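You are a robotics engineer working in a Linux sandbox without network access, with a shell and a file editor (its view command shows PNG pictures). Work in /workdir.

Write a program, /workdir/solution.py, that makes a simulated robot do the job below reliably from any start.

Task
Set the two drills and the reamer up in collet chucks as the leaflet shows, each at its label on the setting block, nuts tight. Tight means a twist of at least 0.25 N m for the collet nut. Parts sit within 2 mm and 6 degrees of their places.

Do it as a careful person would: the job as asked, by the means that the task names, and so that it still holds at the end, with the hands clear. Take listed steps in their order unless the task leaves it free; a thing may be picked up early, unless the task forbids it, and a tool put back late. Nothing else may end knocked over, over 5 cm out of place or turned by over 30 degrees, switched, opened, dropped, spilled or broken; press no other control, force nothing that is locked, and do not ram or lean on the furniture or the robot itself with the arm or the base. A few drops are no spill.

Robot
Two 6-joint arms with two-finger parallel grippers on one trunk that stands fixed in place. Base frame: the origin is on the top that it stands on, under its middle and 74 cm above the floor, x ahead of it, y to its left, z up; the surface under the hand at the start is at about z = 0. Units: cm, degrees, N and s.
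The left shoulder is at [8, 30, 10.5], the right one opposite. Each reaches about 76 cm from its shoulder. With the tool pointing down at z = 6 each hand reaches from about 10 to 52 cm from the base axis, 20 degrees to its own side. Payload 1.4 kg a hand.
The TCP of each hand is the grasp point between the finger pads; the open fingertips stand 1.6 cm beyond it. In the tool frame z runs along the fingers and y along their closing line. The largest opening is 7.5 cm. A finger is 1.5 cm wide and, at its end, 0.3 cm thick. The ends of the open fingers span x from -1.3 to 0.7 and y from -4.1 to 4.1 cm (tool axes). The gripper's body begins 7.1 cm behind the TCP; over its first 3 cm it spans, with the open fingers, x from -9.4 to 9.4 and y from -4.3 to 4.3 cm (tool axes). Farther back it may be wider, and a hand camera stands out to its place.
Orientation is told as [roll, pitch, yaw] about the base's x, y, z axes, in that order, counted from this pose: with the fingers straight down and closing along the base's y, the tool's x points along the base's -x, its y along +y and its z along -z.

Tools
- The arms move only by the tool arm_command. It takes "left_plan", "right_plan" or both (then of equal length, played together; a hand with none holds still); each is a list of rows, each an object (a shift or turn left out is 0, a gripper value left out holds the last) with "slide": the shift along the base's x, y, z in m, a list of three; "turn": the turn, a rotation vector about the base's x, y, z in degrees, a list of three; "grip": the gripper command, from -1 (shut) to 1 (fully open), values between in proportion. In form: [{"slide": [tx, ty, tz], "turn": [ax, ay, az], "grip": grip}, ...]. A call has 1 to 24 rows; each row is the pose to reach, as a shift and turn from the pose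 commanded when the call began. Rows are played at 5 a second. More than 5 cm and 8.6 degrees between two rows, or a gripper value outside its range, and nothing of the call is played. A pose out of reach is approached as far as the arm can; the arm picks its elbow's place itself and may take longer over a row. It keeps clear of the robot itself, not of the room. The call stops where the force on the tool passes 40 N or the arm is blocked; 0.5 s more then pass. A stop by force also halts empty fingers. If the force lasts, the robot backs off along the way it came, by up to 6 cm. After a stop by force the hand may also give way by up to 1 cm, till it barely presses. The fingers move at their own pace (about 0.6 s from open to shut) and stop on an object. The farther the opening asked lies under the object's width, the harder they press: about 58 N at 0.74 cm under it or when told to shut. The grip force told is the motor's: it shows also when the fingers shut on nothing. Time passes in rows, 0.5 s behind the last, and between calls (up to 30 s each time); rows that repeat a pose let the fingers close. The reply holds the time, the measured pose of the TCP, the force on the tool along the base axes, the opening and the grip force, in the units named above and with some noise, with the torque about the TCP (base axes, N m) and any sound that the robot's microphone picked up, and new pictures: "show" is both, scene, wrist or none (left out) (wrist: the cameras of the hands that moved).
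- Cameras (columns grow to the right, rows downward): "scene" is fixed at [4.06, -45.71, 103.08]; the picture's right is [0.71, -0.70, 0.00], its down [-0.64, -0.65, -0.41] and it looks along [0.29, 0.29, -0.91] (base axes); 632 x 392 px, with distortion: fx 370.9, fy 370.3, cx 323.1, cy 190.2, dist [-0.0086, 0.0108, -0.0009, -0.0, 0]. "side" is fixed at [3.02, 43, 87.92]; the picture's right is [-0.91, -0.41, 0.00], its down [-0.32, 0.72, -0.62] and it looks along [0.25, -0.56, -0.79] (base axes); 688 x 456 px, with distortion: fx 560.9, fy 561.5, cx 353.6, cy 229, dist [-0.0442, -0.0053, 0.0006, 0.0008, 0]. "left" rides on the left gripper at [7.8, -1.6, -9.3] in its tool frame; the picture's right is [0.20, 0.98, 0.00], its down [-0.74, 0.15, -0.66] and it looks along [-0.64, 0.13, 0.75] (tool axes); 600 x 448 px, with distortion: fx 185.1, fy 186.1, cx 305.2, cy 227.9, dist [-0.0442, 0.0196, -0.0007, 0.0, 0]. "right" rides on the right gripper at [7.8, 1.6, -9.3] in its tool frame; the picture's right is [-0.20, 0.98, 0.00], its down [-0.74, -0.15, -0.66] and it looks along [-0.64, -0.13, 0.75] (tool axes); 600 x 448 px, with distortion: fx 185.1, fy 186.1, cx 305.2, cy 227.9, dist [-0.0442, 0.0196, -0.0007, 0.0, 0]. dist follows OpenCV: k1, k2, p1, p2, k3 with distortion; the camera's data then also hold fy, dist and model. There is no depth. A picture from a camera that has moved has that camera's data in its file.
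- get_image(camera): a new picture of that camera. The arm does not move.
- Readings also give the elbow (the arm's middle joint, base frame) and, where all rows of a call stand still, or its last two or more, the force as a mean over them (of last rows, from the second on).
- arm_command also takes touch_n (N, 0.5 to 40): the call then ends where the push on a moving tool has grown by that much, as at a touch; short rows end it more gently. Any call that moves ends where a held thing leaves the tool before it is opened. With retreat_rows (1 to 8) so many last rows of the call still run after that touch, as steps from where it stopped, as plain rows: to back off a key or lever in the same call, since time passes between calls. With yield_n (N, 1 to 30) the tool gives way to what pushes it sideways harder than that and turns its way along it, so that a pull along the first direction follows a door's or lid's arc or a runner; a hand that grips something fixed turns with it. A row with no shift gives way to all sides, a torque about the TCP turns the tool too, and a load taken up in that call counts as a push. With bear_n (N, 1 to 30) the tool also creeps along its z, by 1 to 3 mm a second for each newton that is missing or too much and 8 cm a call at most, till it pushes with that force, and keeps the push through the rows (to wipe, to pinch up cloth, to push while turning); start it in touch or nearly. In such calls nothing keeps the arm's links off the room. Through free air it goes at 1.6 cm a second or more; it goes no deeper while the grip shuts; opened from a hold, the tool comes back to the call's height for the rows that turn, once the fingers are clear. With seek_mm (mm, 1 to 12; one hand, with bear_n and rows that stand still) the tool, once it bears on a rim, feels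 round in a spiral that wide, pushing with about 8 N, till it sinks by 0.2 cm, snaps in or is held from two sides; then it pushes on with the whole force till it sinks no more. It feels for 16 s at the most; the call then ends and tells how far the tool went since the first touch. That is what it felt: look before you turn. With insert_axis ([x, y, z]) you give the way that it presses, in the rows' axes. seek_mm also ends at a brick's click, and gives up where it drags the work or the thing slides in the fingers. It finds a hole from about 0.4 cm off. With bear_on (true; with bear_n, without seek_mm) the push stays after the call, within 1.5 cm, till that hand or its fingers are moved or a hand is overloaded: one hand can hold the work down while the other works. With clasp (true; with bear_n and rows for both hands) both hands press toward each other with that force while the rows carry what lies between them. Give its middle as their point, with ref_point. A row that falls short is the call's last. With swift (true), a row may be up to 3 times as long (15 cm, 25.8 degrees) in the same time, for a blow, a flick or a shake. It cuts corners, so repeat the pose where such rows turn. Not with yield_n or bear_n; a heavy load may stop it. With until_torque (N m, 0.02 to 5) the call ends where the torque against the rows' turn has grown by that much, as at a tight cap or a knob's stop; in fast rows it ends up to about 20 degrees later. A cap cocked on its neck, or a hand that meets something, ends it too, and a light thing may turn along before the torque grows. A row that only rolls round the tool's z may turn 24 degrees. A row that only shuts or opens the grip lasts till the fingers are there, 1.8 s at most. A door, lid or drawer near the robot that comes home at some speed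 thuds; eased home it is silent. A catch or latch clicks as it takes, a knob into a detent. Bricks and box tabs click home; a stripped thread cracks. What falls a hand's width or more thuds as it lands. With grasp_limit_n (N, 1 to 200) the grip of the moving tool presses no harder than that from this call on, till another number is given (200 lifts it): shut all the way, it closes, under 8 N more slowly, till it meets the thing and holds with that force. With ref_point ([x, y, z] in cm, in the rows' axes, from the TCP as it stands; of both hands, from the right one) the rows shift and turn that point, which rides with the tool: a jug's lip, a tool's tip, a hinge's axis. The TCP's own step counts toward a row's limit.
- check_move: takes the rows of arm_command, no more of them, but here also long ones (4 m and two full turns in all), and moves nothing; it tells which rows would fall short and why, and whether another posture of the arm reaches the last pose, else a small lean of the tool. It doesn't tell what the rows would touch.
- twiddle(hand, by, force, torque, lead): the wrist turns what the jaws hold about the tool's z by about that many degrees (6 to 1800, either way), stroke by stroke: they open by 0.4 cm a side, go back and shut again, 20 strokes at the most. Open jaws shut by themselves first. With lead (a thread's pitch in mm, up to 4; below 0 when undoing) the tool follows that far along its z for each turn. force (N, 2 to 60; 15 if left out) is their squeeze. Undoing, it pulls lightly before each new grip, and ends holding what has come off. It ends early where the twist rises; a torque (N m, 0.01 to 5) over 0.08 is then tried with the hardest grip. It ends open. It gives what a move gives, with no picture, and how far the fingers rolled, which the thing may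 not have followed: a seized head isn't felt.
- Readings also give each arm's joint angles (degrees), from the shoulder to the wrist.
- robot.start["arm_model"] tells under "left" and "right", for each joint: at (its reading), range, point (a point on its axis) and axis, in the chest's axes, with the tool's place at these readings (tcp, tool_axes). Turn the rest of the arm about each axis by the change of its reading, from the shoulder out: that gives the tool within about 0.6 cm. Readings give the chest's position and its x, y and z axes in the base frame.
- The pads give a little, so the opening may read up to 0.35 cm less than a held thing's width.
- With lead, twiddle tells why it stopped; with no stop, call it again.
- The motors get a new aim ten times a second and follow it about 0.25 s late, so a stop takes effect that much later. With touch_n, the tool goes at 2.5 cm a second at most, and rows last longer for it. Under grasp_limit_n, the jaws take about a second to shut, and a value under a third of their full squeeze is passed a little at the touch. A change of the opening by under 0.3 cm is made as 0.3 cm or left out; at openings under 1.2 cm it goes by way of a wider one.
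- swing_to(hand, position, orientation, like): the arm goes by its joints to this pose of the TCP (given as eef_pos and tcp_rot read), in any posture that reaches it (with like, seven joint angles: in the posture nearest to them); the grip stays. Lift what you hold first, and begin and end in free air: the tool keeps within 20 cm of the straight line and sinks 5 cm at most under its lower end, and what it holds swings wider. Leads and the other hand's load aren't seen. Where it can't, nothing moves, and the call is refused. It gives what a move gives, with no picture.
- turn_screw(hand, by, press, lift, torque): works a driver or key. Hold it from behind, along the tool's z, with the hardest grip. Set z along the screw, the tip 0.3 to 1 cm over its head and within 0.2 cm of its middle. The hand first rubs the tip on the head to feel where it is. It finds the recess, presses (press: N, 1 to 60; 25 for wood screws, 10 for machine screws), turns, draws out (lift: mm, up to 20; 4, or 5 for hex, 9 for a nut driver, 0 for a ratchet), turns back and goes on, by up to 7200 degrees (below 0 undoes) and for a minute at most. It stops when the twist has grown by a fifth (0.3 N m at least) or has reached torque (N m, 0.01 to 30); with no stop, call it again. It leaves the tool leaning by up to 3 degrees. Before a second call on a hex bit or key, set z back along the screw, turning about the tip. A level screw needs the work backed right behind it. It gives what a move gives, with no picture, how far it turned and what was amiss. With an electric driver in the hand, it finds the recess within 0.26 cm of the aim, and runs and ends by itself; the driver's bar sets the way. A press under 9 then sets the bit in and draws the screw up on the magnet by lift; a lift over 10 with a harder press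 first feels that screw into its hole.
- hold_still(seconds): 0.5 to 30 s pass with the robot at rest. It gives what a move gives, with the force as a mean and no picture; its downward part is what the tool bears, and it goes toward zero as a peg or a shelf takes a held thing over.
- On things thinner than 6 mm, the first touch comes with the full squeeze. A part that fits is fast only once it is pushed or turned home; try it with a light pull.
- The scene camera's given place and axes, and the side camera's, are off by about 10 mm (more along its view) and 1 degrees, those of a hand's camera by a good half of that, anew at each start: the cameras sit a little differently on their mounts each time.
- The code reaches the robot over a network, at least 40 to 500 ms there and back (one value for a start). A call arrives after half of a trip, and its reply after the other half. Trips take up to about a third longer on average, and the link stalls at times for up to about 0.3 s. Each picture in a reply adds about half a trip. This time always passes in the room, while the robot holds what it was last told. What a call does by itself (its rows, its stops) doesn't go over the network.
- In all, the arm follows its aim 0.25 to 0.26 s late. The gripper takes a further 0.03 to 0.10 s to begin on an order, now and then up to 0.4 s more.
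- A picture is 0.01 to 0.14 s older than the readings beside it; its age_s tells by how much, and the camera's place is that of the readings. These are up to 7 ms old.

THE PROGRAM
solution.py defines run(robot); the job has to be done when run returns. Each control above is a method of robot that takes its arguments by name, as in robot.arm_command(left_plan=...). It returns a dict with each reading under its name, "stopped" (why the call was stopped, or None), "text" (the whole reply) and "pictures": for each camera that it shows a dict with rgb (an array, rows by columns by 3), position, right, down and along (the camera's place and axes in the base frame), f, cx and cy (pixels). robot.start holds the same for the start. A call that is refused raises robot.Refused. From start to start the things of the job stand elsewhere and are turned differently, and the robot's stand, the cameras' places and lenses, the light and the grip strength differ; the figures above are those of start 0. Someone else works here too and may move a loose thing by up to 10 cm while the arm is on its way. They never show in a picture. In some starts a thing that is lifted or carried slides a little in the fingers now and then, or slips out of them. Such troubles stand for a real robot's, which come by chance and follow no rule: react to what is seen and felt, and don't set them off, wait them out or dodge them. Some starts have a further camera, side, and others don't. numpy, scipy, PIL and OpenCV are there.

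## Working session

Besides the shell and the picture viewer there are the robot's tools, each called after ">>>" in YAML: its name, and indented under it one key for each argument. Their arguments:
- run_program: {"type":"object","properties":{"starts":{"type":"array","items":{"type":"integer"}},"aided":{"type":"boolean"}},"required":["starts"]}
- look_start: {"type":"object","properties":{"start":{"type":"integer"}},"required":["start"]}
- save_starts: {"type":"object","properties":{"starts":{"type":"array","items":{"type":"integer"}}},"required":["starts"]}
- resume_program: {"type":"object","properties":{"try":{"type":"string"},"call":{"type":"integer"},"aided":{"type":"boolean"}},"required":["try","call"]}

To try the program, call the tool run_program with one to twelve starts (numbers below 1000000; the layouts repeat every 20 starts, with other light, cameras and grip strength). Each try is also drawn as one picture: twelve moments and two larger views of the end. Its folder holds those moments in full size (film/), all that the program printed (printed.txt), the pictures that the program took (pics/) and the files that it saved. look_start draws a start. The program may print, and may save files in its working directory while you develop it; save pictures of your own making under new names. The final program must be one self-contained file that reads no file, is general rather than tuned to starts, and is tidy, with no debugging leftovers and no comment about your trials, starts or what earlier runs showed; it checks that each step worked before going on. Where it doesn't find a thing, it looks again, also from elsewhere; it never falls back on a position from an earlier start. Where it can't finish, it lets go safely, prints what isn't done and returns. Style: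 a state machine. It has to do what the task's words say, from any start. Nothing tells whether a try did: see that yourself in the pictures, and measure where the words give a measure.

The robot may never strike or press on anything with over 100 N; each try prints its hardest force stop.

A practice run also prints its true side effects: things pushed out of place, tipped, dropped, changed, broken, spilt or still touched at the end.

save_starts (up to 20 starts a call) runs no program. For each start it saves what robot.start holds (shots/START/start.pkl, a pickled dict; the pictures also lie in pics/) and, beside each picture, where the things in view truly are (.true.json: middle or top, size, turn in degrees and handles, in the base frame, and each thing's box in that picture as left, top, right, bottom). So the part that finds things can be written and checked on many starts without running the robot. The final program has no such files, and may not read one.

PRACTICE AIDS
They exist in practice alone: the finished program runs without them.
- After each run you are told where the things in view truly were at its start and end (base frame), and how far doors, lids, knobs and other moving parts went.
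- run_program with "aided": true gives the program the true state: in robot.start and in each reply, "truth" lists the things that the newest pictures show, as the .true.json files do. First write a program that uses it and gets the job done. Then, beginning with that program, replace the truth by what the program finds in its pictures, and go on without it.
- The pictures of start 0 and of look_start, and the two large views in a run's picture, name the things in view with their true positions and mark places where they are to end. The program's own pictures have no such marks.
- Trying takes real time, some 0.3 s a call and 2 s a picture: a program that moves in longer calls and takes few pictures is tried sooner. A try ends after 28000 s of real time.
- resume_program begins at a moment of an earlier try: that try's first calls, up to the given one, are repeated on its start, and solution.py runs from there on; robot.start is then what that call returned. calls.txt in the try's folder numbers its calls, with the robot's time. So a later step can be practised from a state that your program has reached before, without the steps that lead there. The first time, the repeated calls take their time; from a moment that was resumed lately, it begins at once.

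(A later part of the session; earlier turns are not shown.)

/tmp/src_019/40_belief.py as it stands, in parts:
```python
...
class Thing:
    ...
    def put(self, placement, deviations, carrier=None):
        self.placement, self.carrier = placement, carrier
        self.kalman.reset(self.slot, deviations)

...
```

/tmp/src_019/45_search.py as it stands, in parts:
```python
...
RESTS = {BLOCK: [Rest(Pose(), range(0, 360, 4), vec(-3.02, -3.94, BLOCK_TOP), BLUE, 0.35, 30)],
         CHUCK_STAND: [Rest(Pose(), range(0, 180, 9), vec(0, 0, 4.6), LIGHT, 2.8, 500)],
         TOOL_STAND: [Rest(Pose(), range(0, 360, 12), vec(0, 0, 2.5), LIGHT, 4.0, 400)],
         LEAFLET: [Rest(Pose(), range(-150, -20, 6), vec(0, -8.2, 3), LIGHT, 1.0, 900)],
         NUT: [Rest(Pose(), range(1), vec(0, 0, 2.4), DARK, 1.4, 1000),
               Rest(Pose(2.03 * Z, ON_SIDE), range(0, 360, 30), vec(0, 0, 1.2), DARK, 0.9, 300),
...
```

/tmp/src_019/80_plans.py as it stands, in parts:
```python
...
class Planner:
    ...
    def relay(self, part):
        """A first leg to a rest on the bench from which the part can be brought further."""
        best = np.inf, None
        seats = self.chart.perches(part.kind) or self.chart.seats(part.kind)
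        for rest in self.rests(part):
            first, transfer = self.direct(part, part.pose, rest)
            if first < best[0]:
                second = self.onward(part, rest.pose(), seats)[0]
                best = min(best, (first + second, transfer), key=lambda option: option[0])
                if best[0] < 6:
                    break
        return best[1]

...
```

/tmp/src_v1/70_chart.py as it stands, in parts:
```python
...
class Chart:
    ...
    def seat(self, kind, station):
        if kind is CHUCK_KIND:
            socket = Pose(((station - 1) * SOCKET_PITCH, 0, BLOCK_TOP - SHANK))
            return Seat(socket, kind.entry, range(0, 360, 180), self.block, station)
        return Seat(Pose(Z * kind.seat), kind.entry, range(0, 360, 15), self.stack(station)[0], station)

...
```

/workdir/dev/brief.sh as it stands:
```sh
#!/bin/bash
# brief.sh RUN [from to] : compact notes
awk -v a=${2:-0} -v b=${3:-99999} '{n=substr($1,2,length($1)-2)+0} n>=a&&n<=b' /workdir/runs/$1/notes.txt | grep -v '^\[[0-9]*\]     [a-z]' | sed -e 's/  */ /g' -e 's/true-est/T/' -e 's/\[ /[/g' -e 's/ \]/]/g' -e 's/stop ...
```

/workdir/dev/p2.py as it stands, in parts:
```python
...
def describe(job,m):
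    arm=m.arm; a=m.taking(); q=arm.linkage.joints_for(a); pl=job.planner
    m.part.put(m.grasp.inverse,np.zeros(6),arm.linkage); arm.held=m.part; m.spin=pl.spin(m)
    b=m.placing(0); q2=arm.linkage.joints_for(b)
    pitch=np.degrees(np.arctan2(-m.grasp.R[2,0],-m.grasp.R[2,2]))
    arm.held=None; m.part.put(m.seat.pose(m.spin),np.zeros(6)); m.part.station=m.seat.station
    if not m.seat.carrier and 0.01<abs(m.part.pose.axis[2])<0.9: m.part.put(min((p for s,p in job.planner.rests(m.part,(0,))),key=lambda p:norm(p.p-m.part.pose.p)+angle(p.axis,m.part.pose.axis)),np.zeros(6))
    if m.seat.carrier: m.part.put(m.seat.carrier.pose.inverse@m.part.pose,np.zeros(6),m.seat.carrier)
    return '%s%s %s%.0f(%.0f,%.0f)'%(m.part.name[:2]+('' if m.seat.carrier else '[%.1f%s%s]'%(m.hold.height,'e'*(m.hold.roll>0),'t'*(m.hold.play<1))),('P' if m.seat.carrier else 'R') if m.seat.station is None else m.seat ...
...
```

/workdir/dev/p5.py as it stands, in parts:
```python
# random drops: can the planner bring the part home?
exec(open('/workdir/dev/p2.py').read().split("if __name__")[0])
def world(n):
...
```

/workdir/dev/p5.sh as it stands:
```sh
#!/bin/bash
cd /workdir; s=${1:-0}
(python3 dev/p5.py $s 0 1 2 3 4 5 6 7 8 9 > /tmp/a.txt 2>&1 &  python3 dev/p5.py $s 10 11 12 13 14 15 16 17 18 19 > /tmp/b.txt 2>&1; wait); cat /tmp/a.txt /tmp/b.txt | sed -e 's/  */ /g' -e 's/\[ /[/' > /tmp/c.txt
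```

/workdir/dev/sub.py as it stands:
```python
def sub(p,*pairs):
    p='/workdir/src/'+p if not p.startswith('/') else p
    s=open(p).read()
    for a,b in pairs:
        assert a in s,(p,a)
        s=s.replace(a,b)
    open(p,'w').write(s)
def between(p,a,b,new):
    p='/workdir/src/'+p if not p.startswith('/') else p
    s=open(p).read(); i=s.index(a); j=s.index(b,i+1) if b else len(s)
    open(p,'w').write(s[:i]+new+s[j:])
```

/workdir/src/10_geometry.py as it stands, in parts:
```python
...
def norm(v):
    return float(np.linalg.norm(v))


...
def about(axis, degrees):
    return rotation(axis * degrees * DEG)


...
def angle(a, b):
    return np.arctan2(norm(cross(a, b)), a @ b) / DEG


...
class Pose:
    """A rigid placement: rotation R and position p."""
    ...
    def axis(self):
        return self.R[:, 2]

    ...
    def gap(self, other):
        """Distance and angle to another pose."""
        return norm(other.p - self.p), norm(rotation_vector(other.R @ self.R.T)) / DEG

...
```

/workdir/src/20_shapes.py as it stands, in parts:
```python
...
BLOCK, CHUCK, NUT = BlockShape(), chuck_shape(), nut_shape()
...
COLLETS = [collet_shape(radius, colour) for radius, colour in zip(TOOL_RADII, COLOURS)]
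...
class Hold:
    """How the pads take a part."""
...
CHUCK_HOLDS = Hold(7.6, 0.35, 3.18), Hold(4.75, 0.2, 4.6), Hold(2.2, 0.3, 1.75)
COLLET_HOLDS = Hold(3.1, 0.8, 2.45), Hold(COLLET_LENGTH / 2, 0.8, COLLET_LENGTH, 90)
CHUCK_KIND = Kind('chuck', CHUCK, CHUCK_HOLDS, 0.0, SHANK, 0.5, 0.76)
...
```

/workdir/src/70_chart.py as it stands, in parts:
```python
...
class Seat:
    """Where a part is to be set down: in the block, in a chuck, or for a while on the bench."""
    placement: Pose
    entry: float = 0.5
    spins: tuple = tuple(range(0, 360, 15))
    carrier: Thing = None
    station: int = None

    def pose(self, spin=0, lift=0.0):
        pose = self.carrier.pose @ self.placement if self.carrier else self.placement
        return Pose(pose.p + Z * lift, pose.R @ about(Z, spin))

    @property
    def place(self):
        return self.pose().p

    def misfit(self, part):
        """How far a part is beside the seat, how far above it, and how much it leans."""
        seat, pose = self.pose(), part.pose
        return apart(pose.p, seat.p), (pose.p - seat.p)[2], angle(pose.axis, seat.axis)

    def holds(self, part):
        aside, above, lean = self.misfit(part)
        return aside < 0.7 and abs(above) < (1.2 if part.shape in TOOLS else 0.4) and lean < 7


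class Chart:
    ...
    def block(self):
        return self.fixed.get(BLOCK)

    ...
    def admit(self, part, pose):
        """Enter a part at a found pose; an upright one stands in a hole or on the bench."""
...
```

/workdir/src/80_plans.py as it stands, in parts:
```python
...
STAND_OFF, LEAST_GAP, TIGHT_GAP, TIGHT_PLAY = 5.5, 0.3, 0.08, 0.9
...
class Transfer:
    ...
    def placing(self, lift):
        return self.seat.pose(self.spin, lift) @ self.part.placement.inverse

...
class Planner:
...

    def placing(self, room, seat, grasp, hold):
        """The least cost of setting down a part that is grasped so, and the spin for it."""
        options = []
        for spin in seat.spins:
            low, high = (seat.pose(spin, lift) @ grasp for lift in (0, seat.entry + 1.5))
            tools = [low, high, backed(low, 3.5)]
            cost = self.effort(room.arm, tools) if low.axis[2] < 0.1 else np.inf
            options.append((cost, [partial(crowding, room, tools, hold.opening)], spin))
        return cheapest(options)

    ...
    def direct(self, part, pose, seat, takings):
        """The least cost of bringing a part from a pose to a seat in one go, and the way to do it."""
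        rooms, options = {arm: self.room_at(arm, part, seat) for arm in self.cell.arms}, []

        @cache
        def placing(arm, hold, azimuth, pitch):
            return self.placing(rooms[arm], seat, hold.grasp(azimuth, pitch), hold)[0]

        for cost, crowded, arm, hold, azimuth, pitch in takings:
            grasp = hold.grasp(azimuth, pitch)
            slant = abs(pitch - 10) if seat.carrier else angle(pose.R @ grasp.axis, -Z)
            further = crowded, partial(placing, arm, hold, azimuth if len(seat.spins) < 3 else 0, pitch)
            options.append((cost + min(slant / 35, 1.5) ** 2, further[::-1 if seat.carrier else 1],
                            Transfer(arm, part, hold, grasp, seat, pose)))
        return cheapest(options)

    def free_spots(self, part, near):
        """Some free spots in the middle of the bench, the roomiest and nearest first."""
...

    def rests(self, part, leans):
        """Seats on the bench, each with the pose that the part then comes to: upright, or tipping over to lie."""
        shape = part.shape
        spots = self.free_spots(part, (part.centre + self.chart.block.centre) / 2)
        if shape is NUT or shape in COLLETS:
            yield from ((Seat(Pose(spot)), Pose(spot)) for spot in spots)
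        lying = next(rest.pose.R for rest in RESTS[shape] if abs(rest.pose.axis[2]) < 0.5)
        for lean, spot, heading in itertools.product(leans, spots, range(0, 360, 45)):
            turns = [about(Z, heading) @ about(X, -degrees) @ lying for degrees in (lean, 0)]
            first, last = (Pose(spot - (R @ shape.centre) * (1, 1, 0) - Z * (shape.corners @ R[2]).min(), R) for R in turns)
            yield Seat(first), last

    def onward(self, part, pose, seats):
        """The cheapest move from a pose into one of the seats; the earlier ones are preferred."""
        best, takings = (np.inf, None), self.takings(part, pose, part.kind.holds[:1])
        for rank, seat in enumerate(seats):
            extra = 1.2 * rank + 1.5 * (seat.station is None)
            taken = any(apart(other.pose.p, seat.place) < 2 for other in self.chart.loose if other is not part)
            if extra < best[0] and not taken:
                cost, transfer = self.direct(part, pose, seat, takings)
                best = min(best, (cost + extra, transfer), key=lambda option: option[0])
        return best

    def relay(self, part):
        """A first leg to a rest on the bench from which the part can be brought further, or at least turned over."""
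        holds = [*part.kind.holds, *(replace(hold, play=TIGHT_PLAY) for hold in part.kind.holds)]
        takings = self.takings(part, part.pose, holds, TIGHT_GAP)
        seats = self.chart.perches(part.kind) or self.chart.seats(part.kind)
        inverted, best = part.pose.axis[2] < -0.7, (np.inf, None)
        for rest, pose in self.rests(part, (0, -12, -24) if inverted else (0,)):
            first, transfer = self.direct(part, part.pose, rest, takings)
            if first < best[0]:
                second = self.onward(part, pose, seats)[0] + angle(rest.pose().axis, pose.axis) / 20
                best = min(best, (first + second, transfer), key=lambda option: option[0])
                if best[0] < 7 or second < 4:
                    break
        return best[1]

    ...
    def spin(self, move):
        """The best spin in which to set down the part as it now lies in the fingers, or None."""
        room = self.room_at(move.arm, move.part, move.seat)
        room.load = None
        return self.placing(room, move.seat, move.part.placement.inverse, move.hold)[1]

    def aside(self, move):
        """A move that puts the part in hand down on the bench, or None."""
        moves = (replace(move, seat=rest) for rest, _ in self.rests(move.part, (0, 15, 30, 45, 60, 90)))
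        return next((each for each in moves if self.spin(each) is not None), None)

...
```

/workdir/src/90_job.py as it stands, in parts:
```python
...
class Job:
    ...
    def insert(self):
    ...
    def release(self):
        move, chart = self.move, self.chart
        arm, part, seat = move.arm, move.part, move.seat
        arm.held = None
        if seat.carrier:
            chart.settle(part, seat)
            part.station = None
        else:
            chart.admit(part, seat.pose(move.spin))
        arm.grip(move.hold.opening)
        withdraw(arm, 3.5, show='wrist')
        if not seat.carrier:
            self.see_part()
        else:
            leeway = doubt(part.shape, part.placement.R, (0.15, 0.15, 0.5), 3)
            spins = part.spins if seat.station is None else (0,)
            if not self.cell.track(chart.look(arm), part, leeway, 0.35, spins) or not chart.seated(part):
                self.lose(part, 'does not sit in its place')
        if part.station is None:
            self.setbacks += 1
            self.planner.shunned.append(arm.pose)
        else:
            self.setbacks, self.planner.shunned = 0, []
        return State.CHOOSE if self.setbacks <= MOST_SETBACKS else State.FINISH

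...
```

```bash
cd /workdir && cat > /tmp/ed.py <<'E'
import sys; sys.path.insert(0,'/workdir/dev')
from sub import *
sub('20_shapes.py',("COLLET_HOLDS = Hold(3.1, 0.8, 2.45), Hold(","COLLET_HOLDS = Hold(3.1, 0.8, 2.45), Hold(2.3, 0.8, 2.42), Hold("))
sub('80_plans.py',("    def placing(self, room, seat, grasp, hold):","    def placing(self, room, seat, grasp, hold, least_gap=LEAST_GAP):"),
("[partial(crowding, room, tools, hold.opening)], spin))","[partial(crowding, room, tools, hold.opening, least_gap)], spin))"),
("move.part.placement.inverse, move.hold)[1]","move.part.placement.inverse, move.hold, TIGHT_GAP)[1]"),
("cost + min(slant / 35, 1.5) ** 2, further","cost + min(slant / 35, slant / 100 + 0.9) ** 2, further"))
E
python3 /tmp/ed.py; sed -i 's/if os.environ.get(.ONLY.) and/if os.environ.get("ONLY") and/' dev/p5.py; grep -v '^[0-9] \|^10 ' /tmp/drop_base.txt > /tmp/only.txt;  ONLY=/tmp/only.txt dev/p5.sh; cat /tmp/c.txt
```

```text
11 3 medium collet [9.19 -36.61 2.9 ] tilt 13 near 0.0 stand 2s FAIL
11 5 large collet [20.53 -51.4 1.75] tilt 180 near 10.0 stand 18s la[2.3]R r-142(23,31) la0 r53(32,34)
11 6 reamer [45.67 -41.5 0.5 ] tilt 90 near 1.5 drill stand 2s re[1.2]R r105(33,24) re2 r53(24,33)
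Traceback (most recent call last):
 File "/workdir/dev/p5.py", line 54, in <module>
 c=part.centre; out=home(job,part)
 ~~~~^^^^^^^^^^
 File "/workdir/dev/p5.py", line 44, in home
 out.append(describe(job,m))
 ~~~~~~~~^^^^^^^
 File "<string>", line 13, in describe
 File "/workdir/src/80_plans.py", line 79, in placing
 return self.seat.pose(self.spin, lift) @ self.part.placement.inverse
 ~~~~~~~~~~~~~~^^^^^^^^^^^^^^^^^
 File "/workdir/src/70_chart.py", line 32, in pose
 return Pose(pose.p + Z * lift, pose.R @ about(Z, spin))
 ~~~~~^^^^^^^^^
 File "/workdir/src/10_geometry.py", line 52, in about
 return rotation(axis * degrees * DEG)
 ~~~~~^~~~~~~~~
TypeError: unsupported operand type(s) for *: 'float' and 'NoneType'
```

```bash
cd /workdir && cat > /tmp/ed.py <<'E'
import sys; sys.path.insert(0,'/workdir/dev')
from sub import *
sub('80_plans.py',("        return self.placing(room, move.seat, move.part.placement.inverse, move.hold, TIGHT_GAP)[1]",
"        seat = replace(move.seat, spins=range(0, 360, 5)) if move.seat.spins == Seat.spins else move.seat\n        return self.placing(room, seat, move.part.placement.inverse, move.hold, TIGHT_GAP)[1]"))
E
python3 /tmp/ed.py; ONLY=/tmp/only.txt dev/p5.sh; cat /tmp/c.txt
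```

```text
11 3 medium collet [9.19 -36.61 2.9 ] tilt 13 near 0.0 stand 2s FAIL
11 5 large collet [20.53 -51.4 1.75] tilt 180 near 10.0 stand 20s la[2.3]R r-142(23,31) la0 r53(32,34)
11 6 reamer [45.67 -41.5 0.5 ] tilt 90 near 1.5 drill stand 2s re[1.2]R r105(33,24) re2 r53(24,32)
11 8 spot drill [42.3 -54.06 0.6 ] tilt 90 near 0.0 drill stand 1s sp[1.2]R r-75(22,39) sp0 r60(34,32)
12 7 twist drill [39.85 -22.37 0.4 ] tilt 90 near 0.4 block 5s tw[1.2]R r-90(25,38) tw1 r60(31,27)
12 8 spot drill [47.15 -44.56 4. ] tilt 90 near -0.0 drill stand 2s sp[9.3]R r118(27,27) sp0 r60(31,32)
12 10 nut [34.6 -13.12 6.82] tilt 11 near -0.0 block 4s nu[1.5]R r15(22,43) nu1 r25(49,39)
13 4 small collet [26.79 -28.08 6.69] tilt 171 near -0.0 block 3s sm[2.3]R r118(18,23) sm1 r53(20,28)
13 5 large collet [35.6 -27.2 1.94] tilt 169 near 0.2 block 4s FAIL
13 7 twist drill [50.67 -72.79 0.4 ] tilt 90 near 11.4 drill stand 1s FAIL
14 4 small collet [29.11 -12.58 7.39] tilt 173 near 0.0 block 5s sm[2.3t]R r118(17,24) sm1 r60(18,28)
14 6 reamer [32.95 -35.97 2.03] tilt 90 near 0.0 drill stand 1s re[1.2t]R r90(40,36) re2 r60(19,28)
15 3 medium collet [24.3 -24.06 1.96] tilt 167 near 0.5 block 6s me[3.1]R l128(11,6) me2 r45(23,33)
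15 6 reamer [18.19 -23.91 0.5 ] tilt 90 near 3.3 block 5s re[6.8t]R l90(13,37) re2 l60(27,25)
15 10 nut [14.54 -19.34 1.25] tilt 180 near 2.5 stand 11s nu[1.5]R l-142(36,14) nu1 l53(35,27)
16 2 chuck [45.39 18.06 2.38] tilt 70 near 0.4 chuck stand 12s ch[7.6t]R l75(21,26) ch0 r53(7,32)
16 3 medium collet [24.74 -21.7 1.94] tilt 169 near 0.1 block 23s me[2.3t]R r-142(13,32) me2 r60(29,21)
16 5 large collet [34.81 8.68 1.12] tilt 82 near 0.2 block 2s la[2.3]R r-60(26,8) la0 r45(23,48)
16 6 reamer [29.19 -18.06 9.55] tilt 90 near 0.1 chuck 1s re[1.2]R r105(24,27) re2 r53(23,35)
16 7 twist drill [28.31 -13.13 5.99] tilt 90 near -0.0 block 4s tw[4.0t]R r-75(32,29) tw1 r60(23,33)
17 3 medium collet [13.94 -30.58 1.12] tilt 82 near 1.4 stand 1s FAIL
17 5 large collet [23.77 -35.97 1.87] tilt 173 near 0.4 block 13s la[2.3]R r-142(29,26) la0 r53(34,29)
17 6 reamer [15.45 -38.47 0.5 ] tilt 90 near 0.3 stand 6s re[1.2]R r-110(25,35) re2 r53(25,33)
17 9 nut [7.06 -2.56 1.59] tilt 169 near 0.6 stand 4s nu[1.5]R r-142(26,13) nu2 r53(33,28)
18 3 medium collet [18.36 -28.71 1.12] tilt 82 near 5.8 block 2s me[1.8e]R r45(28,40) me2 r53(20,26)
18 6 reamer [31.74 -32.8 1.67] tilt 90 near 0.0 block 1s re[1.2]R r105(39,17) re2 r53(28,32)
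```

```bash
cd /workdir && cat > /tmp/ed.py <<'E'
import sys; sys.path.insert(0,'/workdir/dev')
from sub import *
sub('70_chart.py',("    station: int = None\n\n    def pose","    station: int = None\n    settled: Pose = None    # on the bench: how the part ends when it is let go\n\n    def pose"))
between('80_plans.py','    def rests(self','    def onward(','''    def rests(self, part, leans):
        """Seats on the bench: upright, then lying, let go with the upper end raised by each of the leans."""
        shape = part.shape
        spots = self.free_spots(part, (part.centre + self.chart.block.centre) / 2)
        lying = next(rest.pose.R for rest in RESTS[shape] if abs(rest.pose.axis[2]) < 0.5)

        def resting(spot, heading, lean):
            R = about(Z, heading) @ about(X, -lean) @ lying
            return Pose(spot - (R @ shape.centre) * (1, 1, 0) - Z * (shape.corners @ R[2]).min(), R)

        if shape is NUT or shape in COLLETS:
            yield from (Seat(Pose(spot), settled=Pose(spot)) for spot in spots)
        for lean, spot, heading in itertools.product(leans, spots, range(0, 360, 45)):
            yield Seat(resting(spot, heading, lean), settled=resting(spot, heading, 0))

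''')
sub('80_plans.py',("for rest, pose in self.rests(","for rest in self.rests("),("for rest, _ in self.rests(","for rest in self.rests("),
("second = self.onward(part, pose, seats)[0] + angle(rest.pose().axis, pose.axis) / 20","second = self.onward(part, rest.settled, seats)[0] + rest.pose().gap(rest.settled)[1] / 20"),
('can be brought further, or at least turned over."""','can be brought further."""'))
sub('90_job.py',("chart.admit(part, seat.pose(move.spin))","chart.admit(part, seat.settled @ Pose(R=about(Z, move.spin)))"))
sub('/workdir/dev/p2.py',("    if not m.seat.carrier and 0.01<abs(m.part.pose.axis[2])<0.9: m.part.put(min((p for s,p in job.planner.rests(m.part,(0,))),key=lambda p:norm(p.p-m.part.pose.p)+angle(p.axis,m.part.pose.axis)),np.zeros(6))\n","    if not m.seat.carrier: m.part.put(m.seat.settled,np.zeros(6))\n"))
E
python3 /tmp/ed.py; (N=22 python3 dev/p2.py 0 3 13 & N=22 python3 dev/p2.py 7 15 17; wait); dev/build.sh job.py "LIMIT=lambda job: last()['time']>3000"
```

```text
7 4s ch2 r60(35,16) ch1 r15(27,33) ch0 l35(50,17) me2 r15(27,29) sm1 r15(18,29) la0 r15(47,29) re2 r15(27,25) tw1 r15(32,24) sp0 r25(28,35) nu2 r25(48,38) T(r0,150) nu1 r25(47,37) T(r15,130) nu0 r25(34,39) T(r0,150)
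15 5s ch2 r15(23,32) ch1 l35(35,20) ch[4.8]R l105(10,45) ch0 l60(18,12) me2 r15(29,29) sm1 r15(45,30) la0 r15(36,29) re2 r15(29,25) tw1 r15(34,25) sp0 r25(31,37) nu2 r25(47,38) T(r0,130) nu1 r25(38,39) T(r15,130) nu0 r25(11,40) T(r0,150)
17 5s ch2 r15(21,32) ch1 l35(40,25) ch0 l25(27,29) me2 r15(34,26) sm1 r15(43,28) la0 r-50(31,23) re2 r25(42,29) tw1 r15(37,24) sp0 r15(31,25) nu2 r25(48,32) T(r0,130) nu1 r25(32,35) T(r15,120) nu0 l25(25,27) T(r0,150)
0 37s ch1 l35(34,19) ch[2.2]R l-75(5,39) ch0 l53(31,23) ch[4.8]R r105(20,20) ch2 r53(23,24) me2 r15(29,29) sm1 r15(47,30) la0 r15(42,29) re2 r15(28,25) tw1 r15(34,25) sp0 r25(29,37) nu2 r25(42,37) T(r0,130) nu1 r25(36,39) T(r15,130) nu0 r25(32,40) T(r0,150)
3 6s ch1 l75(7,27) ch2 r15(20,35) ch0 r35(18,40) me2 r8(37,22) sm1 r15(45,29) la0 r15(47,29) re2 r25(28,34) tw1 r15(23,24) sp0 r25(23,35) nu2 r25(40,38) T(r0,150) nu1 r15(32,28) T(r15,130) nu0 r25(44,39) T(r0,150)
13 15s ch2 r15(22,35) ch1 r15(17,35) ch[4.8]R l105(15,21) ch0 l53(25,23) me2 r15(39,29) sm1 r15(47,30) la0 r15(43,29) re2 r15(32,25) tw1 r25(38,36) sp0 r15(30,25) nu2 r25(37,38) T(r0,130) nu1 r35(23,46) T(r15,130) nu0 r35(22,47) T(r0,150)
```

>>> run_program:
  starts: [100,122,103,107,113,115,117]
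  aided: true

```text
start 100: the program ran to its end; ended at 320 s after 103 calls; force stops 0; side effects: none; picture: runs/020_start100/film.png
truly, at the start (base frame, cm): collet chuck middle [46.1, 18.6, 5.1], turned -111.0 degrees; large collet middle [19.3, -49.2, 1.8], turned 59.0 degrees; spot drill middle [43.9, -54.8, 5.7], turned -80.0 degrees; collet chuck middle [52.5, 0.5, 2.4], turned 78.0 degrees; small collet middle [19.4, -56.2, 1.8], turned 115.0 degrees; twist drill middle [41.8, -42.6, 5.7], turned -80.0 degrees; collet chuck middle [37.5, -6.8, 2.4], turned 38.0 degrees; medium collet middle [13.9, -41.8, 1.8], turned -141.0 degrees; reamer middle [42.9, -48.7, 5.7], turned -80.0 degrees; collet nut middle [12.4, 9.1, 1.3], turned 178.0 degrees; collet nut middle [26.6, 11.8, 1.3], turned -85.0 degrees; collet nut middle [14.7, -4.7, 1.3], turned 28.0 degrees; chuck stand middle [43.3, 11.4, 2.3], turned -111.0 degrees; drill stand middle [39.9, -49.2, 1.7], turned -80.0 degrees; safety goggles middle [64.0, 35.0, 3.7], turned -70.0 degrees; notebook middle [61.0, -68.0, 0.7], turned -102.0 degrees
truly, at the end (base frame, cm): collet chuck middle [31.0, -26.5, 5.3], turned -91.0 degrees; large collet middle [19.3, -49.2, 1.8], turned 59.0 degrees; spot drill middle [43.9, -54.8, 5.7], turned -80.0 degrees; collet chuck middle [52.5, 0.5, 2.4], turned 78.0 degrees; small collet middle [19.4, -56.2, 1.8], turned 115.0 degrees; twist drill middle [41.8, -42.6, 5.7], turned -80.0 degrees; collet chuck middle [31.0, -18.0, 6.0], turned 135.0 degrees; medium collet middle [13.9, -41.8, 1.8], turned -141.0 degrees; reamer middle [42.9, -48.7, 5.7], turned -80.0 degrees; collet nut middle [12.4, 9.1, 1.3], turned 178.0 degrees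; collet nut middle [26.6, 11.8, 1.3], turned -85.0 degrees; collet nut middle [14.7, -4.7, 1.3], turned 28.0 degrees; drill stand middle [39.9, -49.2, 1.7], turned -80.0 degrees
carry: the chuck cannot be set down as it is held
insert: the right arm cannot reach along its way
recover: the right arm cannot reach along its way
recover: the right arm cannot reach along its way
recover: the right arm cannot reach along its way
recover: the right arm cannot reach along its way
carry: the chuck cannot be set down as it is held
Not done at the red label: no chuck is set in, no large collet is set in, no spot drill is set in, no nut is set in
Not done at the blue label: no chuck is set in, no small collet is set in, no twist drill is set in, no nut is set in
Not done at the yellow label: no medium collet is set in, no reamer is set in, no nut is set in

start 122: the program ran to its end; ended at 814 s after 267 calls; force stops 0; side effects: none; picture: runs/020_start122/film.png
truly, at the start (base frame, cm): collet chuck middle [32.3, 14.4, 4.5], turned -1.0 degrees; large collet middle [55.5, -52.0, 1.8], turned 28.0 degrees; spot drill middle [71.7, -26.0, 5.7], turned -32.0 degrees; collet chuck middle [24.5, 4.5, 5.1], turned -39.0 degrees; small collet middle [58.0, -39.8, 1.8], turned -7.0 degrees; twist drill middle [61.2, -19.5, 5.7], turned -32.0 degrees; collet chuck middle [37.1, 7.5, 4.5], turned -135.0 degrees; medium collet middle [51.7, -46.5, 1.8], turned -126.0 degrees; reamer middle [66.4, -22.7, 5.7], turned -32.0 degrees; collet nut middle [9.8, 14.1, 1.3], turned 23.0 degrees; collet nut middle [17.3, -14.4, 1.3], turned -158.0 degrees; collet nut middle [20.6, -4.9, 1.3], turned -159.0 degrees; safety goggles middle [27.6, 41.7, 3.7],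 turned -25.0 degrees; drill stand middle [64.9, -25.3, 1.7], turned -32.0 degrees; chuck stand middle [24.5, 4.5, 2.3], turned -39.0 degrees; leaflet middle [65.1, 3.9, 13.3], turned -46.0 degrees
truly, at the end (base frame, cm): collet chuck middle [35.7, -13.1, 5.3], turned -47.0 degrees; large collet middle [35.7, -13.1, 9.2], turned 83.0 degrees; spot drill middle [35.7, -13.1, 11.7], turned -18.0 degrees; collet chuck middle [47.7, -25.1, 5.3], turned -47.0 degrees; twist drill middle [41.7, -19.1, 11.7], turned -19.0 degrees; collet chuck middle [41.7, -19.1, 5.3], turned 133.0 degrees; medium collet middle [47.7, -25.1, 9.2], turned -105.0 degrees; reamer middle [47.7, -25.1, 11.7], turned -50.0 degrees; collet nut middle [41.7, -19.1, 10.0], turned -74.0 degrees; collet nut middle [35.7, -13.1, 10.0], turned -162.0 degrees; collet nut middle [47.7, -25.1, 10.0], turned 117.0 degrees; safety goggles middle [27.6, 41.7, 3.7], turned -25.0 degrees

start 103: the program ran to its end; ended at 1045 s after 330 calls; force stops 0; side effects: none; picture: runs/020_start103/film.png
truly, at the start (base frame, cm): collet chuck middle [32.3, 18.6, 4.5], turned 149.0 degrees; large collet middle [20.4, -56.0, 1.8], turned -40.0 degrees; spot drill middle [40.8, -64.2, 5.7], turned -106.0 degrees; collet chuck middle [25.0, 3.0, 2.1], turned -96.0 degrees; small collet middle [14.6, -60.1, 1.8], turned -23.0 degrees; twist drill middle [44.2, -52.3, 5.7], turned -106.0 degrees; collet chuck middle [46.6, -11.2, 4.5], turned 88.0 degrees; medium collet middle [26.7, -43.1, 1.8], turned 127.0 degrees; reamer middle [42.5, -58.3, 5.7], turned -106.0 degrees; collet nut middle [20.2, 8.9, 1.3], turned 92.0 degrees; collet nut middle [10.6, 0.2, 1.3], turned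 -1.0 degrees; collet nut middle [15.5, -13.7, 1.3], turned 109.0 degrees; drill stand middle [39.6, -57.5, 1.7], turned -106.0 degrees; safety goggles middle [64.0, 25.0, 3.7], turned -70.0 degrees; chuck stand middle [37.9, 0.1, 2.3], turned -91.0 degrees; leaflet middle [61.6, -23.4, 13.3], turned -89.0 degrees
truly, at the end (base frame, cm): collet chuck middle [31.0, -19.5, 5.3], turned 88.0 degrees; large collet middle [31.0, -19.5, 9.2], turned 43.0 degrees; spot drill middle [31.0, -19.5, 11.7], turned -42.0 degrees; collet chuck middle [31.0, -36.5, 5.3], turned -92.0 degrees; twist drill middle [31.0, -28.0, 11.7], turned -72.0 degrees; collet chuck middle [31.0, -28.0, 5.3], turned 88.0 degrees; medium collet middle [31.0, -36.5, 9.2], turned -177.0 degrees; reamer middle [31.0, -36.5, 11.7], turned -94.0 degrees; collet nut middle [31.0, -36.5, 10.0], turned -21.0 degrees; collet nut middle [31.0, -19.5, 10.0], turned -149.0 degrees; collet nut middle [31.0, -28.0, 10.0], turned 44.0 degrees; drill stand middle [39.6, -57.5, 1.7], turned -106.0 degrees
carry: the chuck cannot be set down as it is held
carry: the chuck cannot be set down as it is held
carry: the chuck cannot be made out between the fingers
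release: the chuck does not sit in its place

start 107: the program ran to its end; ended at 966 s after 278 calls; force stops 0; side effects: none; picture: runs/020_start107/film.png
truly, at the start (base frame, cm): collet chuck middle [38.6, 19.9, 4.5], turned -51.0 degrees; large collet middle [18.0, -56.3, 1.8], turned 56.0 degrees; spot drill middle [44.4, -55.1, 5.7], turned -79.0 degrees; collet chuck middle [32.7, 6.9, 2.4], turned -116.0 degrees; small collet middle [38.6, -65.3, 1.8], turned -10.0 degrees; twist drill middle [42.2, -42.9, 5.7], turned -79.0 degrees; collet chuck middle [40.0, -6.8, 5.1], turned -113.0 degrees; medium collet middle [26.0, -42.3, 1.8], turned 179.0 degrees; reamer middle [43.3, -49.0, 5.7], turned -79.0 degrees; collet nut middle [24.1, 11.2, 1.3], turned -118.0 degrees; collet nut middle [15.9, 0.2, 1.3], turned 42.0 degrees; collet nut middle [28.1, -6.1, 1.3], turned 97.0 degrees; drill stand middle [40.3, -49.6, 1.7], turned -79.0 degrees; safety goggles middle [64.0, 25.0, 3.7], turned -70.0 degrees; chuck stand middle [43.0, 0.3, 2.3], turned -113.0 degrees; leaflet middle [62.0, -35.5, 13.3], turned -94.0 degrees
truly, at the end (base frame, cm): collet chuck middle [31.0, -19.5, 5.3], turned -92.0 degrees; large collet middle [31.0, -19.5, 9.2], turned 143.0 degrees; spot drill middle [31.0, -19.5, 11.7], turned -23.0 degrees; collet chuck middle [31.0, -36.5, 5.3], turned 88.0 degrees; small collet middle [31.0, -28.0, 9.2], turned 38.0 degrees; twist drill middle [31.0, -28.0, 11.7], turned -75.0 degrees; collet chuck middle [31.0, -28.0, 5.3], turned -92.0 degrees; medium collet middle [31.0, -36.5, 9.2], turned 99.0 degrees; reamer middle [31.0, -36.5, 11.7], turned -81.0 degrees; collet nut middle [31.0, -19.5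, 10.0], turned -171.0 degrees; collet nut middle [31.0, -36.5, 10.0], turned -72.0 degrees; collet nut middle [31.0, -28.0, 10.0], turned 36.0 degrees; drill stand middle [40.3, -49.6, 1.7], turned -79.0 degrees

start 113: the program ran to its end; ended at 824 s after 275 calls; force stops 0; side effects: none; picture: runs/020_start113/film.png
truly, at the start (base frame, cm): collet chuck middle [53.8, 11.2, 2.1], turned 90.0 degrees; large collet middle [35.7, -44.9, 2.2], turned -112.0 degrees; spot drill middle [38.9, -53.0, 5.7], turned -112.0 degrees; collet chuck middle [35.6, 5.6, 5.0], turned -96.0 degrees; small collet middle [24.6, -50.4, 1.8], turned 42.0 degrees; twist drill middle [43.6, -41.5, 5.7], turned -112.0 degrees; collet chuck middle [39.5, -3.7, 5.1], turned -96.0 degrees; medium collet middle [19.4, -47.4, 1.8], turned -124.0 degrees; reamer middle [41.2, -47.2, 5.7], turned -112.0 degrees; collet nut middle [20.2, 24.1, 1.3], turned -101.0 degrees; collet nut middle [27.0, 22.1, 1.3], turned 32.0 degrees; collet nut middle [21.9, 10.4, 1.3], turned -166.0 degrees; drill stand middle [38.4, -46.1, 1.7], turned -112.0 degrees; safety goggles middle [64.0, 35.0, 3.7], turned -70.0 degrees; chuck stand middle [40.3, 4.0, 2.3], turned -96.0 degrees; notebook middle [61.0, -68.0, 0.7], turned -102.0 degrees
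truly, at the end (base frame, cm): collet chuck middle [31.0, -9.5, 5.3], turned 88.0 degrees; large collet middle [31.0, -9.5, 9.2], turned -49.0 degrees; spot drill middle [31.0, -9.5, 11.7], turned -50.0 degrees; collet chuck middle [31.0, -18.0, 5.3], turned -92.0 degrees; small collet middle [31.0, -18.0, 9.2], turned 110.0 degrees; twist drill middle [31.0, -18.0, 11.7], turned -74.0 degrees; collet chuck middle [31.0, -26.5, 5.3], turned -92.0 degrees; reamer middle [31.0, -26.4, 11.7], turned -76.0 degrees; collet nut middle [31.0, -18.0, 10.0], turned -178.0 degrees; collet nut middle [31.0, -9.5, 10.0], turned -24.0 degrees; collet nut middle [31.0, -26.5, 10.0], turned 117.0 degrees; drill stand middle [38.4, -46.1, 1.7], turned -112.0 degrees
insert: the left arm cannot reach along its way
tighten: the fingers did not close on the nut

start 115: the program ran to its end; ended at 960 s after 279 calls; force stops 0; side effects: none; picture: runs/020_start115/film.png
truly, at the start (base frame, cm): collet chuck middle [26.6, 30.9, 4.5], turned 26.0 degrees; large collet middle [19.9, -43.9, 1.8], turned -131.0 degrees; spot drill middle [44.9, -50.7, 5.7], turned -81.0 degrees; collet chuck middle [52.2, 9.1, 2.4], turned 76.0 degrees; small collet middle [26.8, -53.7, 1.8], turned 107.0 degrees; twist drill middle [43.0, -38.4, 5.7], turned -81.0 degrees; collet chuck middle [37.8, -1.0, 5.0], turned 22.0 degrees; medium collet middle [20.2, -34.5, 1.8], turned 126.0 degrees; reamer middle [43.9, -44.5, 5.7], turned -81.0 degrees; collet nut middle [19.0, 24.0, 1.3], turned 10.0 degrees; collet nut middle [15.9, 4.4, 1.3], turned -139.0 degrees; collet nut middle [19.4, -5.7, 1.3], turned -90.0 degrees; drill stand middle [41.0, -45.0, 1.7], turned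 -81.0 degrees; chuck stand middle [42.3, 10.6, 2.3], turned -102.0 degrees; safety goggles middle [64.0, 35.0, 3.7], turned -70.0 degrees; leaflet middle [65.7, -11.1, 13.3], turned -93.0 degrees
truly, at the end (base frame, cm): collet chuck middle [31.0, -18.0, 5.3], turned -92.0 degrees; large collet middle [31.0, -9.4, 9.2], turned -5.0 degrees; spot drill middle [31.0, -9.4, 11.7], turned -17.0 degrees; collet chuck middle [31.0, -9.5, 5.3], turned 88.0 degrees; small collet middle [31.0, -18.0, 9.2], turned -177.0 degrees; twist drill middle [31.1, -18.0, 11.7], turned -49.0 degrees; collet chuck middle [31.0, -26.5, 5.3], turned -92.0 degrees; medium collet middle [31.0, -26.5, 9.2], turned -169.0 degrees; reamer middle [31.0, -26.5, 11.7], turned -61.0 degrees; collet nut middle [31.0, -9.5, 10.0], turned -42.0 degrees; collet nut middle [31.0, -26.5, 10.0], turned 133.0 degrees; collet nut middle [31.0, -18.0, 10.0], turned -166.0 degrees; drill stand middle [41.0, -45.0, 1.7], turned -81.0 degrees
grasp: the large collet is not where it was

start 117: the program ran to its end; ended at 1054 s after 309 calls; force stops 0; side effects: none; picture: runs/020_start117/film.png
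truly, at the start (base frame, cm): collet chuck middle [46.4, 17.8, 4.5], turned 122.0 degrees; large collet middle [25.4, -48.0, 1.1], turned -138.0 degrees; spot drill middle [35.0, -56.8, 5.7], turned -101.0 degrees; collet chuck middle [46.8, 9.3, 4.5], turned -90.0 degrees; small collet middle [16.0, -62.0, 1.8], turned -72.0 degrees; twist drill middle [37.5, -44.6, 5.7], turned -101.0 degrees; collet chuck middle [41.1, -4.9, 4.5], turned 176.0 degrees; medium collet middle [22.0, -37.7, 1.8], turned 63.0 degrees; reamer middle [36.2, -50.7, 5.7], turned -101.0 degrees; collet nut middle [22.9, 23.4, 1.3], turned -62.0 degrees; collet nut middle [13.9, 3.8, 1.3], turned 63.0 degrees; collet nut middle [9.5, -6.5, 1.3], turned -79.0 degrees; drill stand middle [33.3, -50.1, 1.7], turned -101.0 degrees; safety goggles middle [59.0, 35.0, 3.7], turned -70.0 degrees; chuck stand middle [34.0, 12.0, 2.3], turned -90.0 degrees; leaflet middle [56.1, -19.0, 13.3], turned -87.0 degrees
truly, at the end (base frame, cm): collet chuck middle [26.0, -18.0, 5.3], turned 88.0 degrees; large collet middle [26.0, -9.5, 9.2], turned -1.0 degrees; spot drill middle [26.0, -9.5, 11.7], turned -14.0 degrees; collet chuck middle [26.0, -9.5, 5.3], turned -92.0 degrees; small collet middle [26.0, -18.0, 9.2], turned 28.0 degrees; twist drill middle [26.0, -18.0, 11.7], turned -44.0 degrees; collet chuck middle [26.0, -26.5, 5.3], turned 88.0 degrees; medium collet middle [26.0, -26.5, 9.2], turned -122.0 degrees; reamer middle [26.0, -26.5, 11.7], turned -62.0 degrees; collet nut middle [26.0, -9.5, 10.0], turned -160.0 degrees; collet nut middle [26.0, -26.5, 10.0], turned -23.0 degrees; collet nut middle [26.0, -18.0, 10.0], turned -139.0 degrees; drill stand middle [33.3, -50.1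, 1.7], turned -101.0 degrees; chuck stand middle [34.0, 12.0, 2.3], turned -90.0 degrees
carry: the medium collet has slipped out of the fingers
grasp: the medium collet has slipped out of the fingers
approach: the small collet is not where it was
```

```bash
cd /workdir; W=170 dev/brief.sh 020_start100 9 | head -150
```

```text
[9] hints []
[9] == SEARCH t=25
[9] == INSPECT t=25
[11] peer [52.41 0.19 2.3] from [37.12 11.69 17.78]
[15] peer [52.41 0.19 2.3] from [38.83 -9.81 16.98]
[15] examine [52.41 0.19 2.3] 2 0.19 chuck [52.11 0.19 2.1] tilt 90
[15] accept chuck [52.18 0.14 2.39] yaw 74.6 tilt 90.2 T [0.32 0.36 0.01] yaw 78.0 tilt 90 0.0
[15] == SEARCH t=58
[15] == INSPECT t=58
[16] peer [37.21 -6.54 2.39] from [27.07 -13.64 20.68]
[19] peer [37.21 -6.54 2.39] from [29.08 5.5 22.22]
[19] examine [37.21 -6.54 2.39] 2 0.38 chuck [37.21 -6.84 2.38] tilt 70
[19] accept chuck [37.29 -7.02 2.29] yaw 31.4 tilt 70.5 T [0.21 0.22 0.11] yaw 38.0 tilt 70 0.0
[19] == SEARCH t=81
[19] == CHOOSE t=81
[19] plan left chuck [45.86 18.33 5.12] yaw 120.0 tilt 0.0 T [0.24 0.27 -0.02] yaw -111.0 tilt 0 -> 2 pitch 53 tilt 53
[19] == APPROACH t=81
[20] track chuck [46.07 18.23 5.14] yaw 113.4 tilt 1.2 T [0.03 0.37 -0.04] yaw -111.0 tilt 0 sup 0.62 len 278 off 1.8
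[20] resemblance chuck 0.5
[20] == GRASP t=93
[21] track chuck [45.85 18.37 5.19] yaw -109.1 tilt 0.6 T [0.25 0.23 -0.09] yaw -111.0 tilt 0 sup 0.64 len 246 off 2.1
[21] resemblance chuck 0.47
[22] play p [45.59 18.55 8.63] w 5.29 F [-0.98 0.51 -0.21] T [0.03 0.04 -0.01]
[23] grip p [45.68 18.57 8.67] w 3.11 F [-0.11 0.21 -0.14] T [0.03 0.03 -0.01]
[24] track chuck [44.91 18.6 9.28] yaw -110.2 tilt 2.0 T [0.29 0.4 -0.28] yaw -110.0 tilt 2 sup 0.53 len 288 off 2.1
[24] == CARRY t=100
[24] !! carry: the chuck cannot be set down as it is held
[24] == RECOVER t=100
[25] == CARRY t=102
[26] track chuck [31.36 26.34 3.44] yaw -45.8 tilt 78.4 T [0.54 0.36 -0.04] yaw -46.0 tilt 79 sup 0.56 len 283 off 0.9
[26] == INSERT t=107
[27] stopped: row 7 (left hand): the force on the tool changed by as much as was asked; the c
[27] play p [32.91 28.59 2.73] w 3.11 F [2. 0.9 0.3] T [-0.02 0.01 0.02]
[27] == RELEASE t=109
[28] grip p [33.05 28.43 2.87] w 5.29 F [2.27 -0.84 3.71] T [0.37 -0.22 -0.26]
[29] track chuck [30.32 26.19 2.23] yaw -45.6 tilt 91.2 T [0.68 0.41 -0.13] yaw -46.0 tilt 90 sup 0.53 len 360 off 1.4
[29] resemblance chuck 0.47
[29] == CHOOSE t=113
[29] plan left chuck [30.32 26.19 2.23] yaw -45.6 tilt 91.2 T [0.68 0.41 -0.13] yaw -46.0 tilt 90 -> 2 pitch 75 tilt 34
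[29] == APPROACH t=113
[30] track chuck [30.94 26.42 2.25] yaw -47.4 tilt 88.5 T [0.06 0.18 -0.15] yaw -46.0 tilt 90 sup 0.66 len 255 off 1.3
[30] resemblance chuck 0.49
[30] == GRASP t=116
[31] track chuck [31. 26.41 2.27] yaw -47.2 tilt 88.4 T [-0. 0.19 -0.17] yaw -46.0 tilt 90 sup 0.58 len 279 off 1.2
[31] resemblance chuck 0.44
[32] stopped: row 6 (left hand): the force on the tool changed by as much as was asked; the c
[32] play p [32.82 29.23 3.42] w 5.33 F [0.4 -0.8 0.6] T [0.04 0. -0.03]
[33] play p [32.87 29.15 3.33] w 5.33 F [-2.35 4.1 5.57] T [0.18 0.09 -0.03]
[34] play p [32.85 29.11 3.31] w 5.33 F [-3.02 4.24 6.17] T [0.21 0.12 0.02]
[35] grip p [33.11 28.95 3.26] w 3.15 F [-1.42 2.18 2.96] T [-0.06 -0.03 -0.04]
[36] track chuck [31.59 26.96 3.95] yaw -47.5 tilt 85.9 T [0.11 0.14 -0.35] yaw -48.0 tilt 87 sup 0.56 len 250 off 2.8
[36] == CARRY t=126
[38] track chuck [30.25 -26.35 10.65] yaw -89.1 tilt 0.4 T [0.35 0.25 -0.15] yaw -90.0 tilt 1 sup 0.66 len 250 off 1.6
[38] == INSERT t=135
[41] load [0.1 4.17 0.24] F [0.54 -2.62 -4.69] w 3.15
[42] play p [29.86 -26.15 9.28] w 3.15 F [0.2 1.5 -0.8] T [0.11 0.12 0.04]
[42] load [0.15 0.49 0.96] False F [0.2 1.5 -0.8] w 3.15
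[43] play p [29.79 -26.31 8.86] w 3.15 F [-0.8 1.5 -1.4] T [0.16 0.16 0.]
[43] load [0.18 -0. 0.72] True F [-0.8 1.5 -1.4] w 3.15
[43] == RELEASE t=144
[44] grip p [29.95 -26.66 9.65] w 5.25 F [0.06 -0.21 -0.47] T [-0.01 0.05 -0.03]
[45] track chuck [30.73 -26.91 5.29] yaw -89.9 tilt 0.3 T [0.27 0.41 0.01] yaw -91.0 tilt 0 sup 0.82 len 166 off 2.5
[45] == CHOOSE t=147
[45] plan right chuck [37.21 -7.06 2.26] yaw 31.6 tilt 70.5 T [0.29 0.26 0.14] yaw 38.0 tilt 70 -> None pitch -75 tilt 15
[45] == APPROACH t=147
[49] track chuck [37.32 -7.19 2.24] yaw 33.8 tilt 71.6 T [0.18 0.39 0.16] yaw 38.0 tilt 70 sup 0.57 len 489 off 0.8
[49] resemblance chuck 0.57
[49] == GRASP t=178
[50] track chuck [37.28 -7.21 2.33] yaw 41.4 tilt 70.9 T [0.22 0.41 0.07] yaw 38.0 tilt 70 sup 0.63 len 535 off 1.3
[50] resemblance chuck 0.4
[51] play p [37.69 -5.08 2.36] w 3.81 F [-1.08 0.7 5.75] T [0.09 0.06 -0.04]
[52] grip p [37.66 -5.07 2.16] w 1.96 F [-1.99 -0.89 2.48] T [0.07 0.01 0.02]
[53] track chuck [37.26 -6.75 3.98] yaw 37.7 tilt 71.3 T [0.34 0.35 0.12] yaw 36.0 tilt 71 sup 0.64 len 534 off 2.0
[53] == CARRY t=186
[54] track chuck [41.73 -14.36 4.24] yaw 3.4 tilt 88.9 T [0.27 -0.04 0.06] yaw 3.0 tilt 89 sup 0.60 len 534 off 1.1
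[54] == INSERT t=188
[55] stopped: row 8 (right hand): the force on the tool changed by as much as was asked; the 
[55] play p [41.65 -12. 2.86] w 1.96 F [-1.3 0.2 -1.8] T [0.06 -0.02 0.]
[55] == RELEASE t=190
[56] grip p [41.65 -12. 2.86] w 3.85 F [-0.25 -0.09 -0.1] T [0. -0.01 0.01]
[57] track chuck [41.6 -13.9 2.18] yaw -4.3 tilt 91.1 T [0.2 -0.2 0.22] yaw -1.0 tilt 90 sup 0.61 len 514 off 1.0
[57] resemblance chuck 0.39
[57] == CHOOSE t=194
[57] plan right chuck [41.6 -13.9 2.18] yaw -4.3 tilt 91.1 T [0.2 -0.2 0.22] yaw -1.0 tilt 90 -> None pitch 53 tilt 38
[57] == APPROACH t=194
[59] track chuck [41.61 -14.04 2.15] yaw 179.9 tilt 96.1 T [0.19 -0.06 0.25] yaw -1.0 tilt 90 sup 0.51 len 328 off 1.5
[59] resemblance chuck 0.34
[59] == CHOOSE t=203
[59] plan right chuck [41.61 -14.04 2.15] yaw 179.9 tilt 96.1 T [0.19 -0.06 0.25] yaw -1.0 tilt 90 -> 1 pitch 60 tilt 36
[59] == APPROACH t=203
[60] track chuck [41.59 -14.03 2.26] yaw 179.6 tilt 95.9 T [0.21 -0.07 0.14] yaw -1.0 tilt 90 sup 0.50 len 330 off 1.5
[60] resemblance chuck 0.34
[60] == GRASP t=205
[61] track chuck [41.58 -14.03 2.3] yaw 179.4 tilt 95.9 T [0.22 -0.07 0.1] yaw -1.0 tilt 90 sup 0.48 len 363 off 1.4
[61] resemblance chuck 0.44
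[62] play p [41.38 -17.44 2.3] w 5.25 F [-0.02 -0.42 0.53] T [-0.01 -0.01 0.03]
[63] grip p [41.36 -17.41 2.25] w 3.11 F [-1.26 -0.48 1.21] T [-0.02 0. 0.01]
[64] track chuck [41.42 -14.71 3.57] yaw 178.7 tilt 91.9 T [0.28 0.21 0.13] yaw 9.0 tilt 87 sup 0.52 len 353 off 1.7
[64] == CARRY t=213
[66] track chuck [30.43 -18.42 9.95] yaw -89.6 tilt 1.6 T [-0.03 0.12 0.05] yaw 167.0 tilt 5 NOFIT
[66] track chuck [30.14 -18.6 9.85] yaw -36.2 tilt 1.4 T [0.26 0.3 0.15] yaw 167.0 tilt 5 sup 0.53 len 340 off 1.6
[66] == INSERT t=220
[67] track chuck [31.55 -17.37 10.37] yaw -88.7 tilt 2.7 T [0.35 0.37 0.13] yaw 114.0 tilt 6 NOFIT
[67] track chuck [31.54 -17.36 10.37] yaw -89.2 tilt 2.7 T [0.36 0.36 0.13] yaw 114.0 tilt 6 sup 0.50 len 340 off 1.2
[68] track chuck [30.88 -18.22 9.61] yaw -90.1 tilt 0.5 T [0.32 0.42 0.19] yaw 113.0 tilt 5 NOFIT
[68] track chuck [31.02 -18.23 9.78] yaw -65.9 tilt 4.6 T [0.18 0.43 0.02] yaw 113.0 tilt 5 sup 0.63 len 337 off 3.6
[68] !! insert: the right arm cannot reach along its way
[68] == RECOVER t=225
[68] !! recover: the right arm cannot reach along its way
[68] == RECOVER t=225
[68] !! recover: the right arm cannot reach along its way
[68] == RECOVER t=225
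[68] !! recover: the right arm cannot reach along its way
[68] == RECOVER t=225
[68] !! recover: the right arm cannot reach along its way
[68] == RECOVER t=225
[68] == CARRY t=225
[70] track chuck [42.23 -18.38 4.3] yaw -172.6 tilt 88.7 T [0.27 0.18 -0.2] yaw 10.0 tilt 88 sup 0.57 len 313 off 1.6
[70] == INSERT t=233
[71] stopped: row 8 (right hand): the force on the tool changed by as much as was asked; the 
[71] play p [42. -20.93 2.22] w 3.11 F [-0.2 0.3 -0.6] T [-0.02 0.03 0.]
[71] == RELEASE t=235
[72] grip p [41.93 -20.93 2.19] w 5.33 F [0.01 -0.04 -0.89] T [0. -0.01 -0.01]
[73] track chuck [42.3 -17.54 1.86] yaw -176.6 tilt 89.4 T [0.2 0.14 0.54] yaw 0.0 tilt 90 sup 0.50 len 372 off 1.3
[73] resemblance chuck 0.45
[73] == CHOOSE t=238
[73] plan right chuck [42.3 -17.54 1.86] yaw -176.6 tilt 89.4 T [0.2 0.14 0.54] yaw 0.0 tilt 90 -> None pitch 53 tilt 36
[73] == APPROACH t=238
[74] track chuck [42.24 -17.57 2.33] yaw -0.2 tilt 91.8 T [0.26 0.17 0.07] yaw 0.0 tilt 90 sup 0.53 len 388 off 1.5
[74] resemblance chuck 0.46
[74] == CHOOSE t=240
[74] plan right chuck [42.24 -17.57 2.33] yaw -0.2 tilt 91.8 T [0.26 0.17 0.07] yaw 0.0 tilt 90 -> 1 pitch 53 tilt 39
[74] == APPROACH t=240
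[75] track chuck [42.24 -17.59 2.3] yaw 0.2 tilt 90.7 T [0.26 0.19 0.1] yaw 0.0 tilt 90 sup 0.49 len 392 off 2.8
[75] resemblance chuck 0.41
[75] == GRASP t=243
[76] track chuck [42.24 -17.57 2.25] yaw 173.4 tilt 88.7 T [0.26 0.17 0.15] yaw 0.0 tilt 90 sup 0.52 len 415 off 1.1
[76] resemblance chuck 0.38
[77] play p [42.19 -20.68 2.58] w 5.33 F [0.57 -0.17 0.13] T [-0.01 0.01 -0.01]
[78] grip p [42.13 -20.72 2.55] w 3.11 F [-0.18 0.07 0.46] T [-0.01 0.02 0.]
[79] track chuck [42.35 -18.31 3.61] yaw 159.1 tilt 85.8 T [0.25 0.31 0.09] yaw 12.0 tilt 87 sup 0.58 len 292 off 1.5
[79] == CARRY t=250
[79] !! carry: the chuck cannot be set down as it is held
[79] == RECOVER t=250
[79] == CARRY t=250
[80] track chuck [41.91 -17.89 4.12] yaw 175.5 tilt 89.2 T [0.29 0.29 -0.02] yaw 0.0 tilt 90 sup 0.51 len 292 off 0.9
[80] == INSERT t=252
[81] stopped: row 9 (right hand): the force on the tool changed by as much as was asked; the 
[81] play p [41.81 -20.88 2.38] w 3.11 F [-0.61 -0.72 -0.03] T [-0.08 -0.02 0.]
[81] == RELEASE t=254
```

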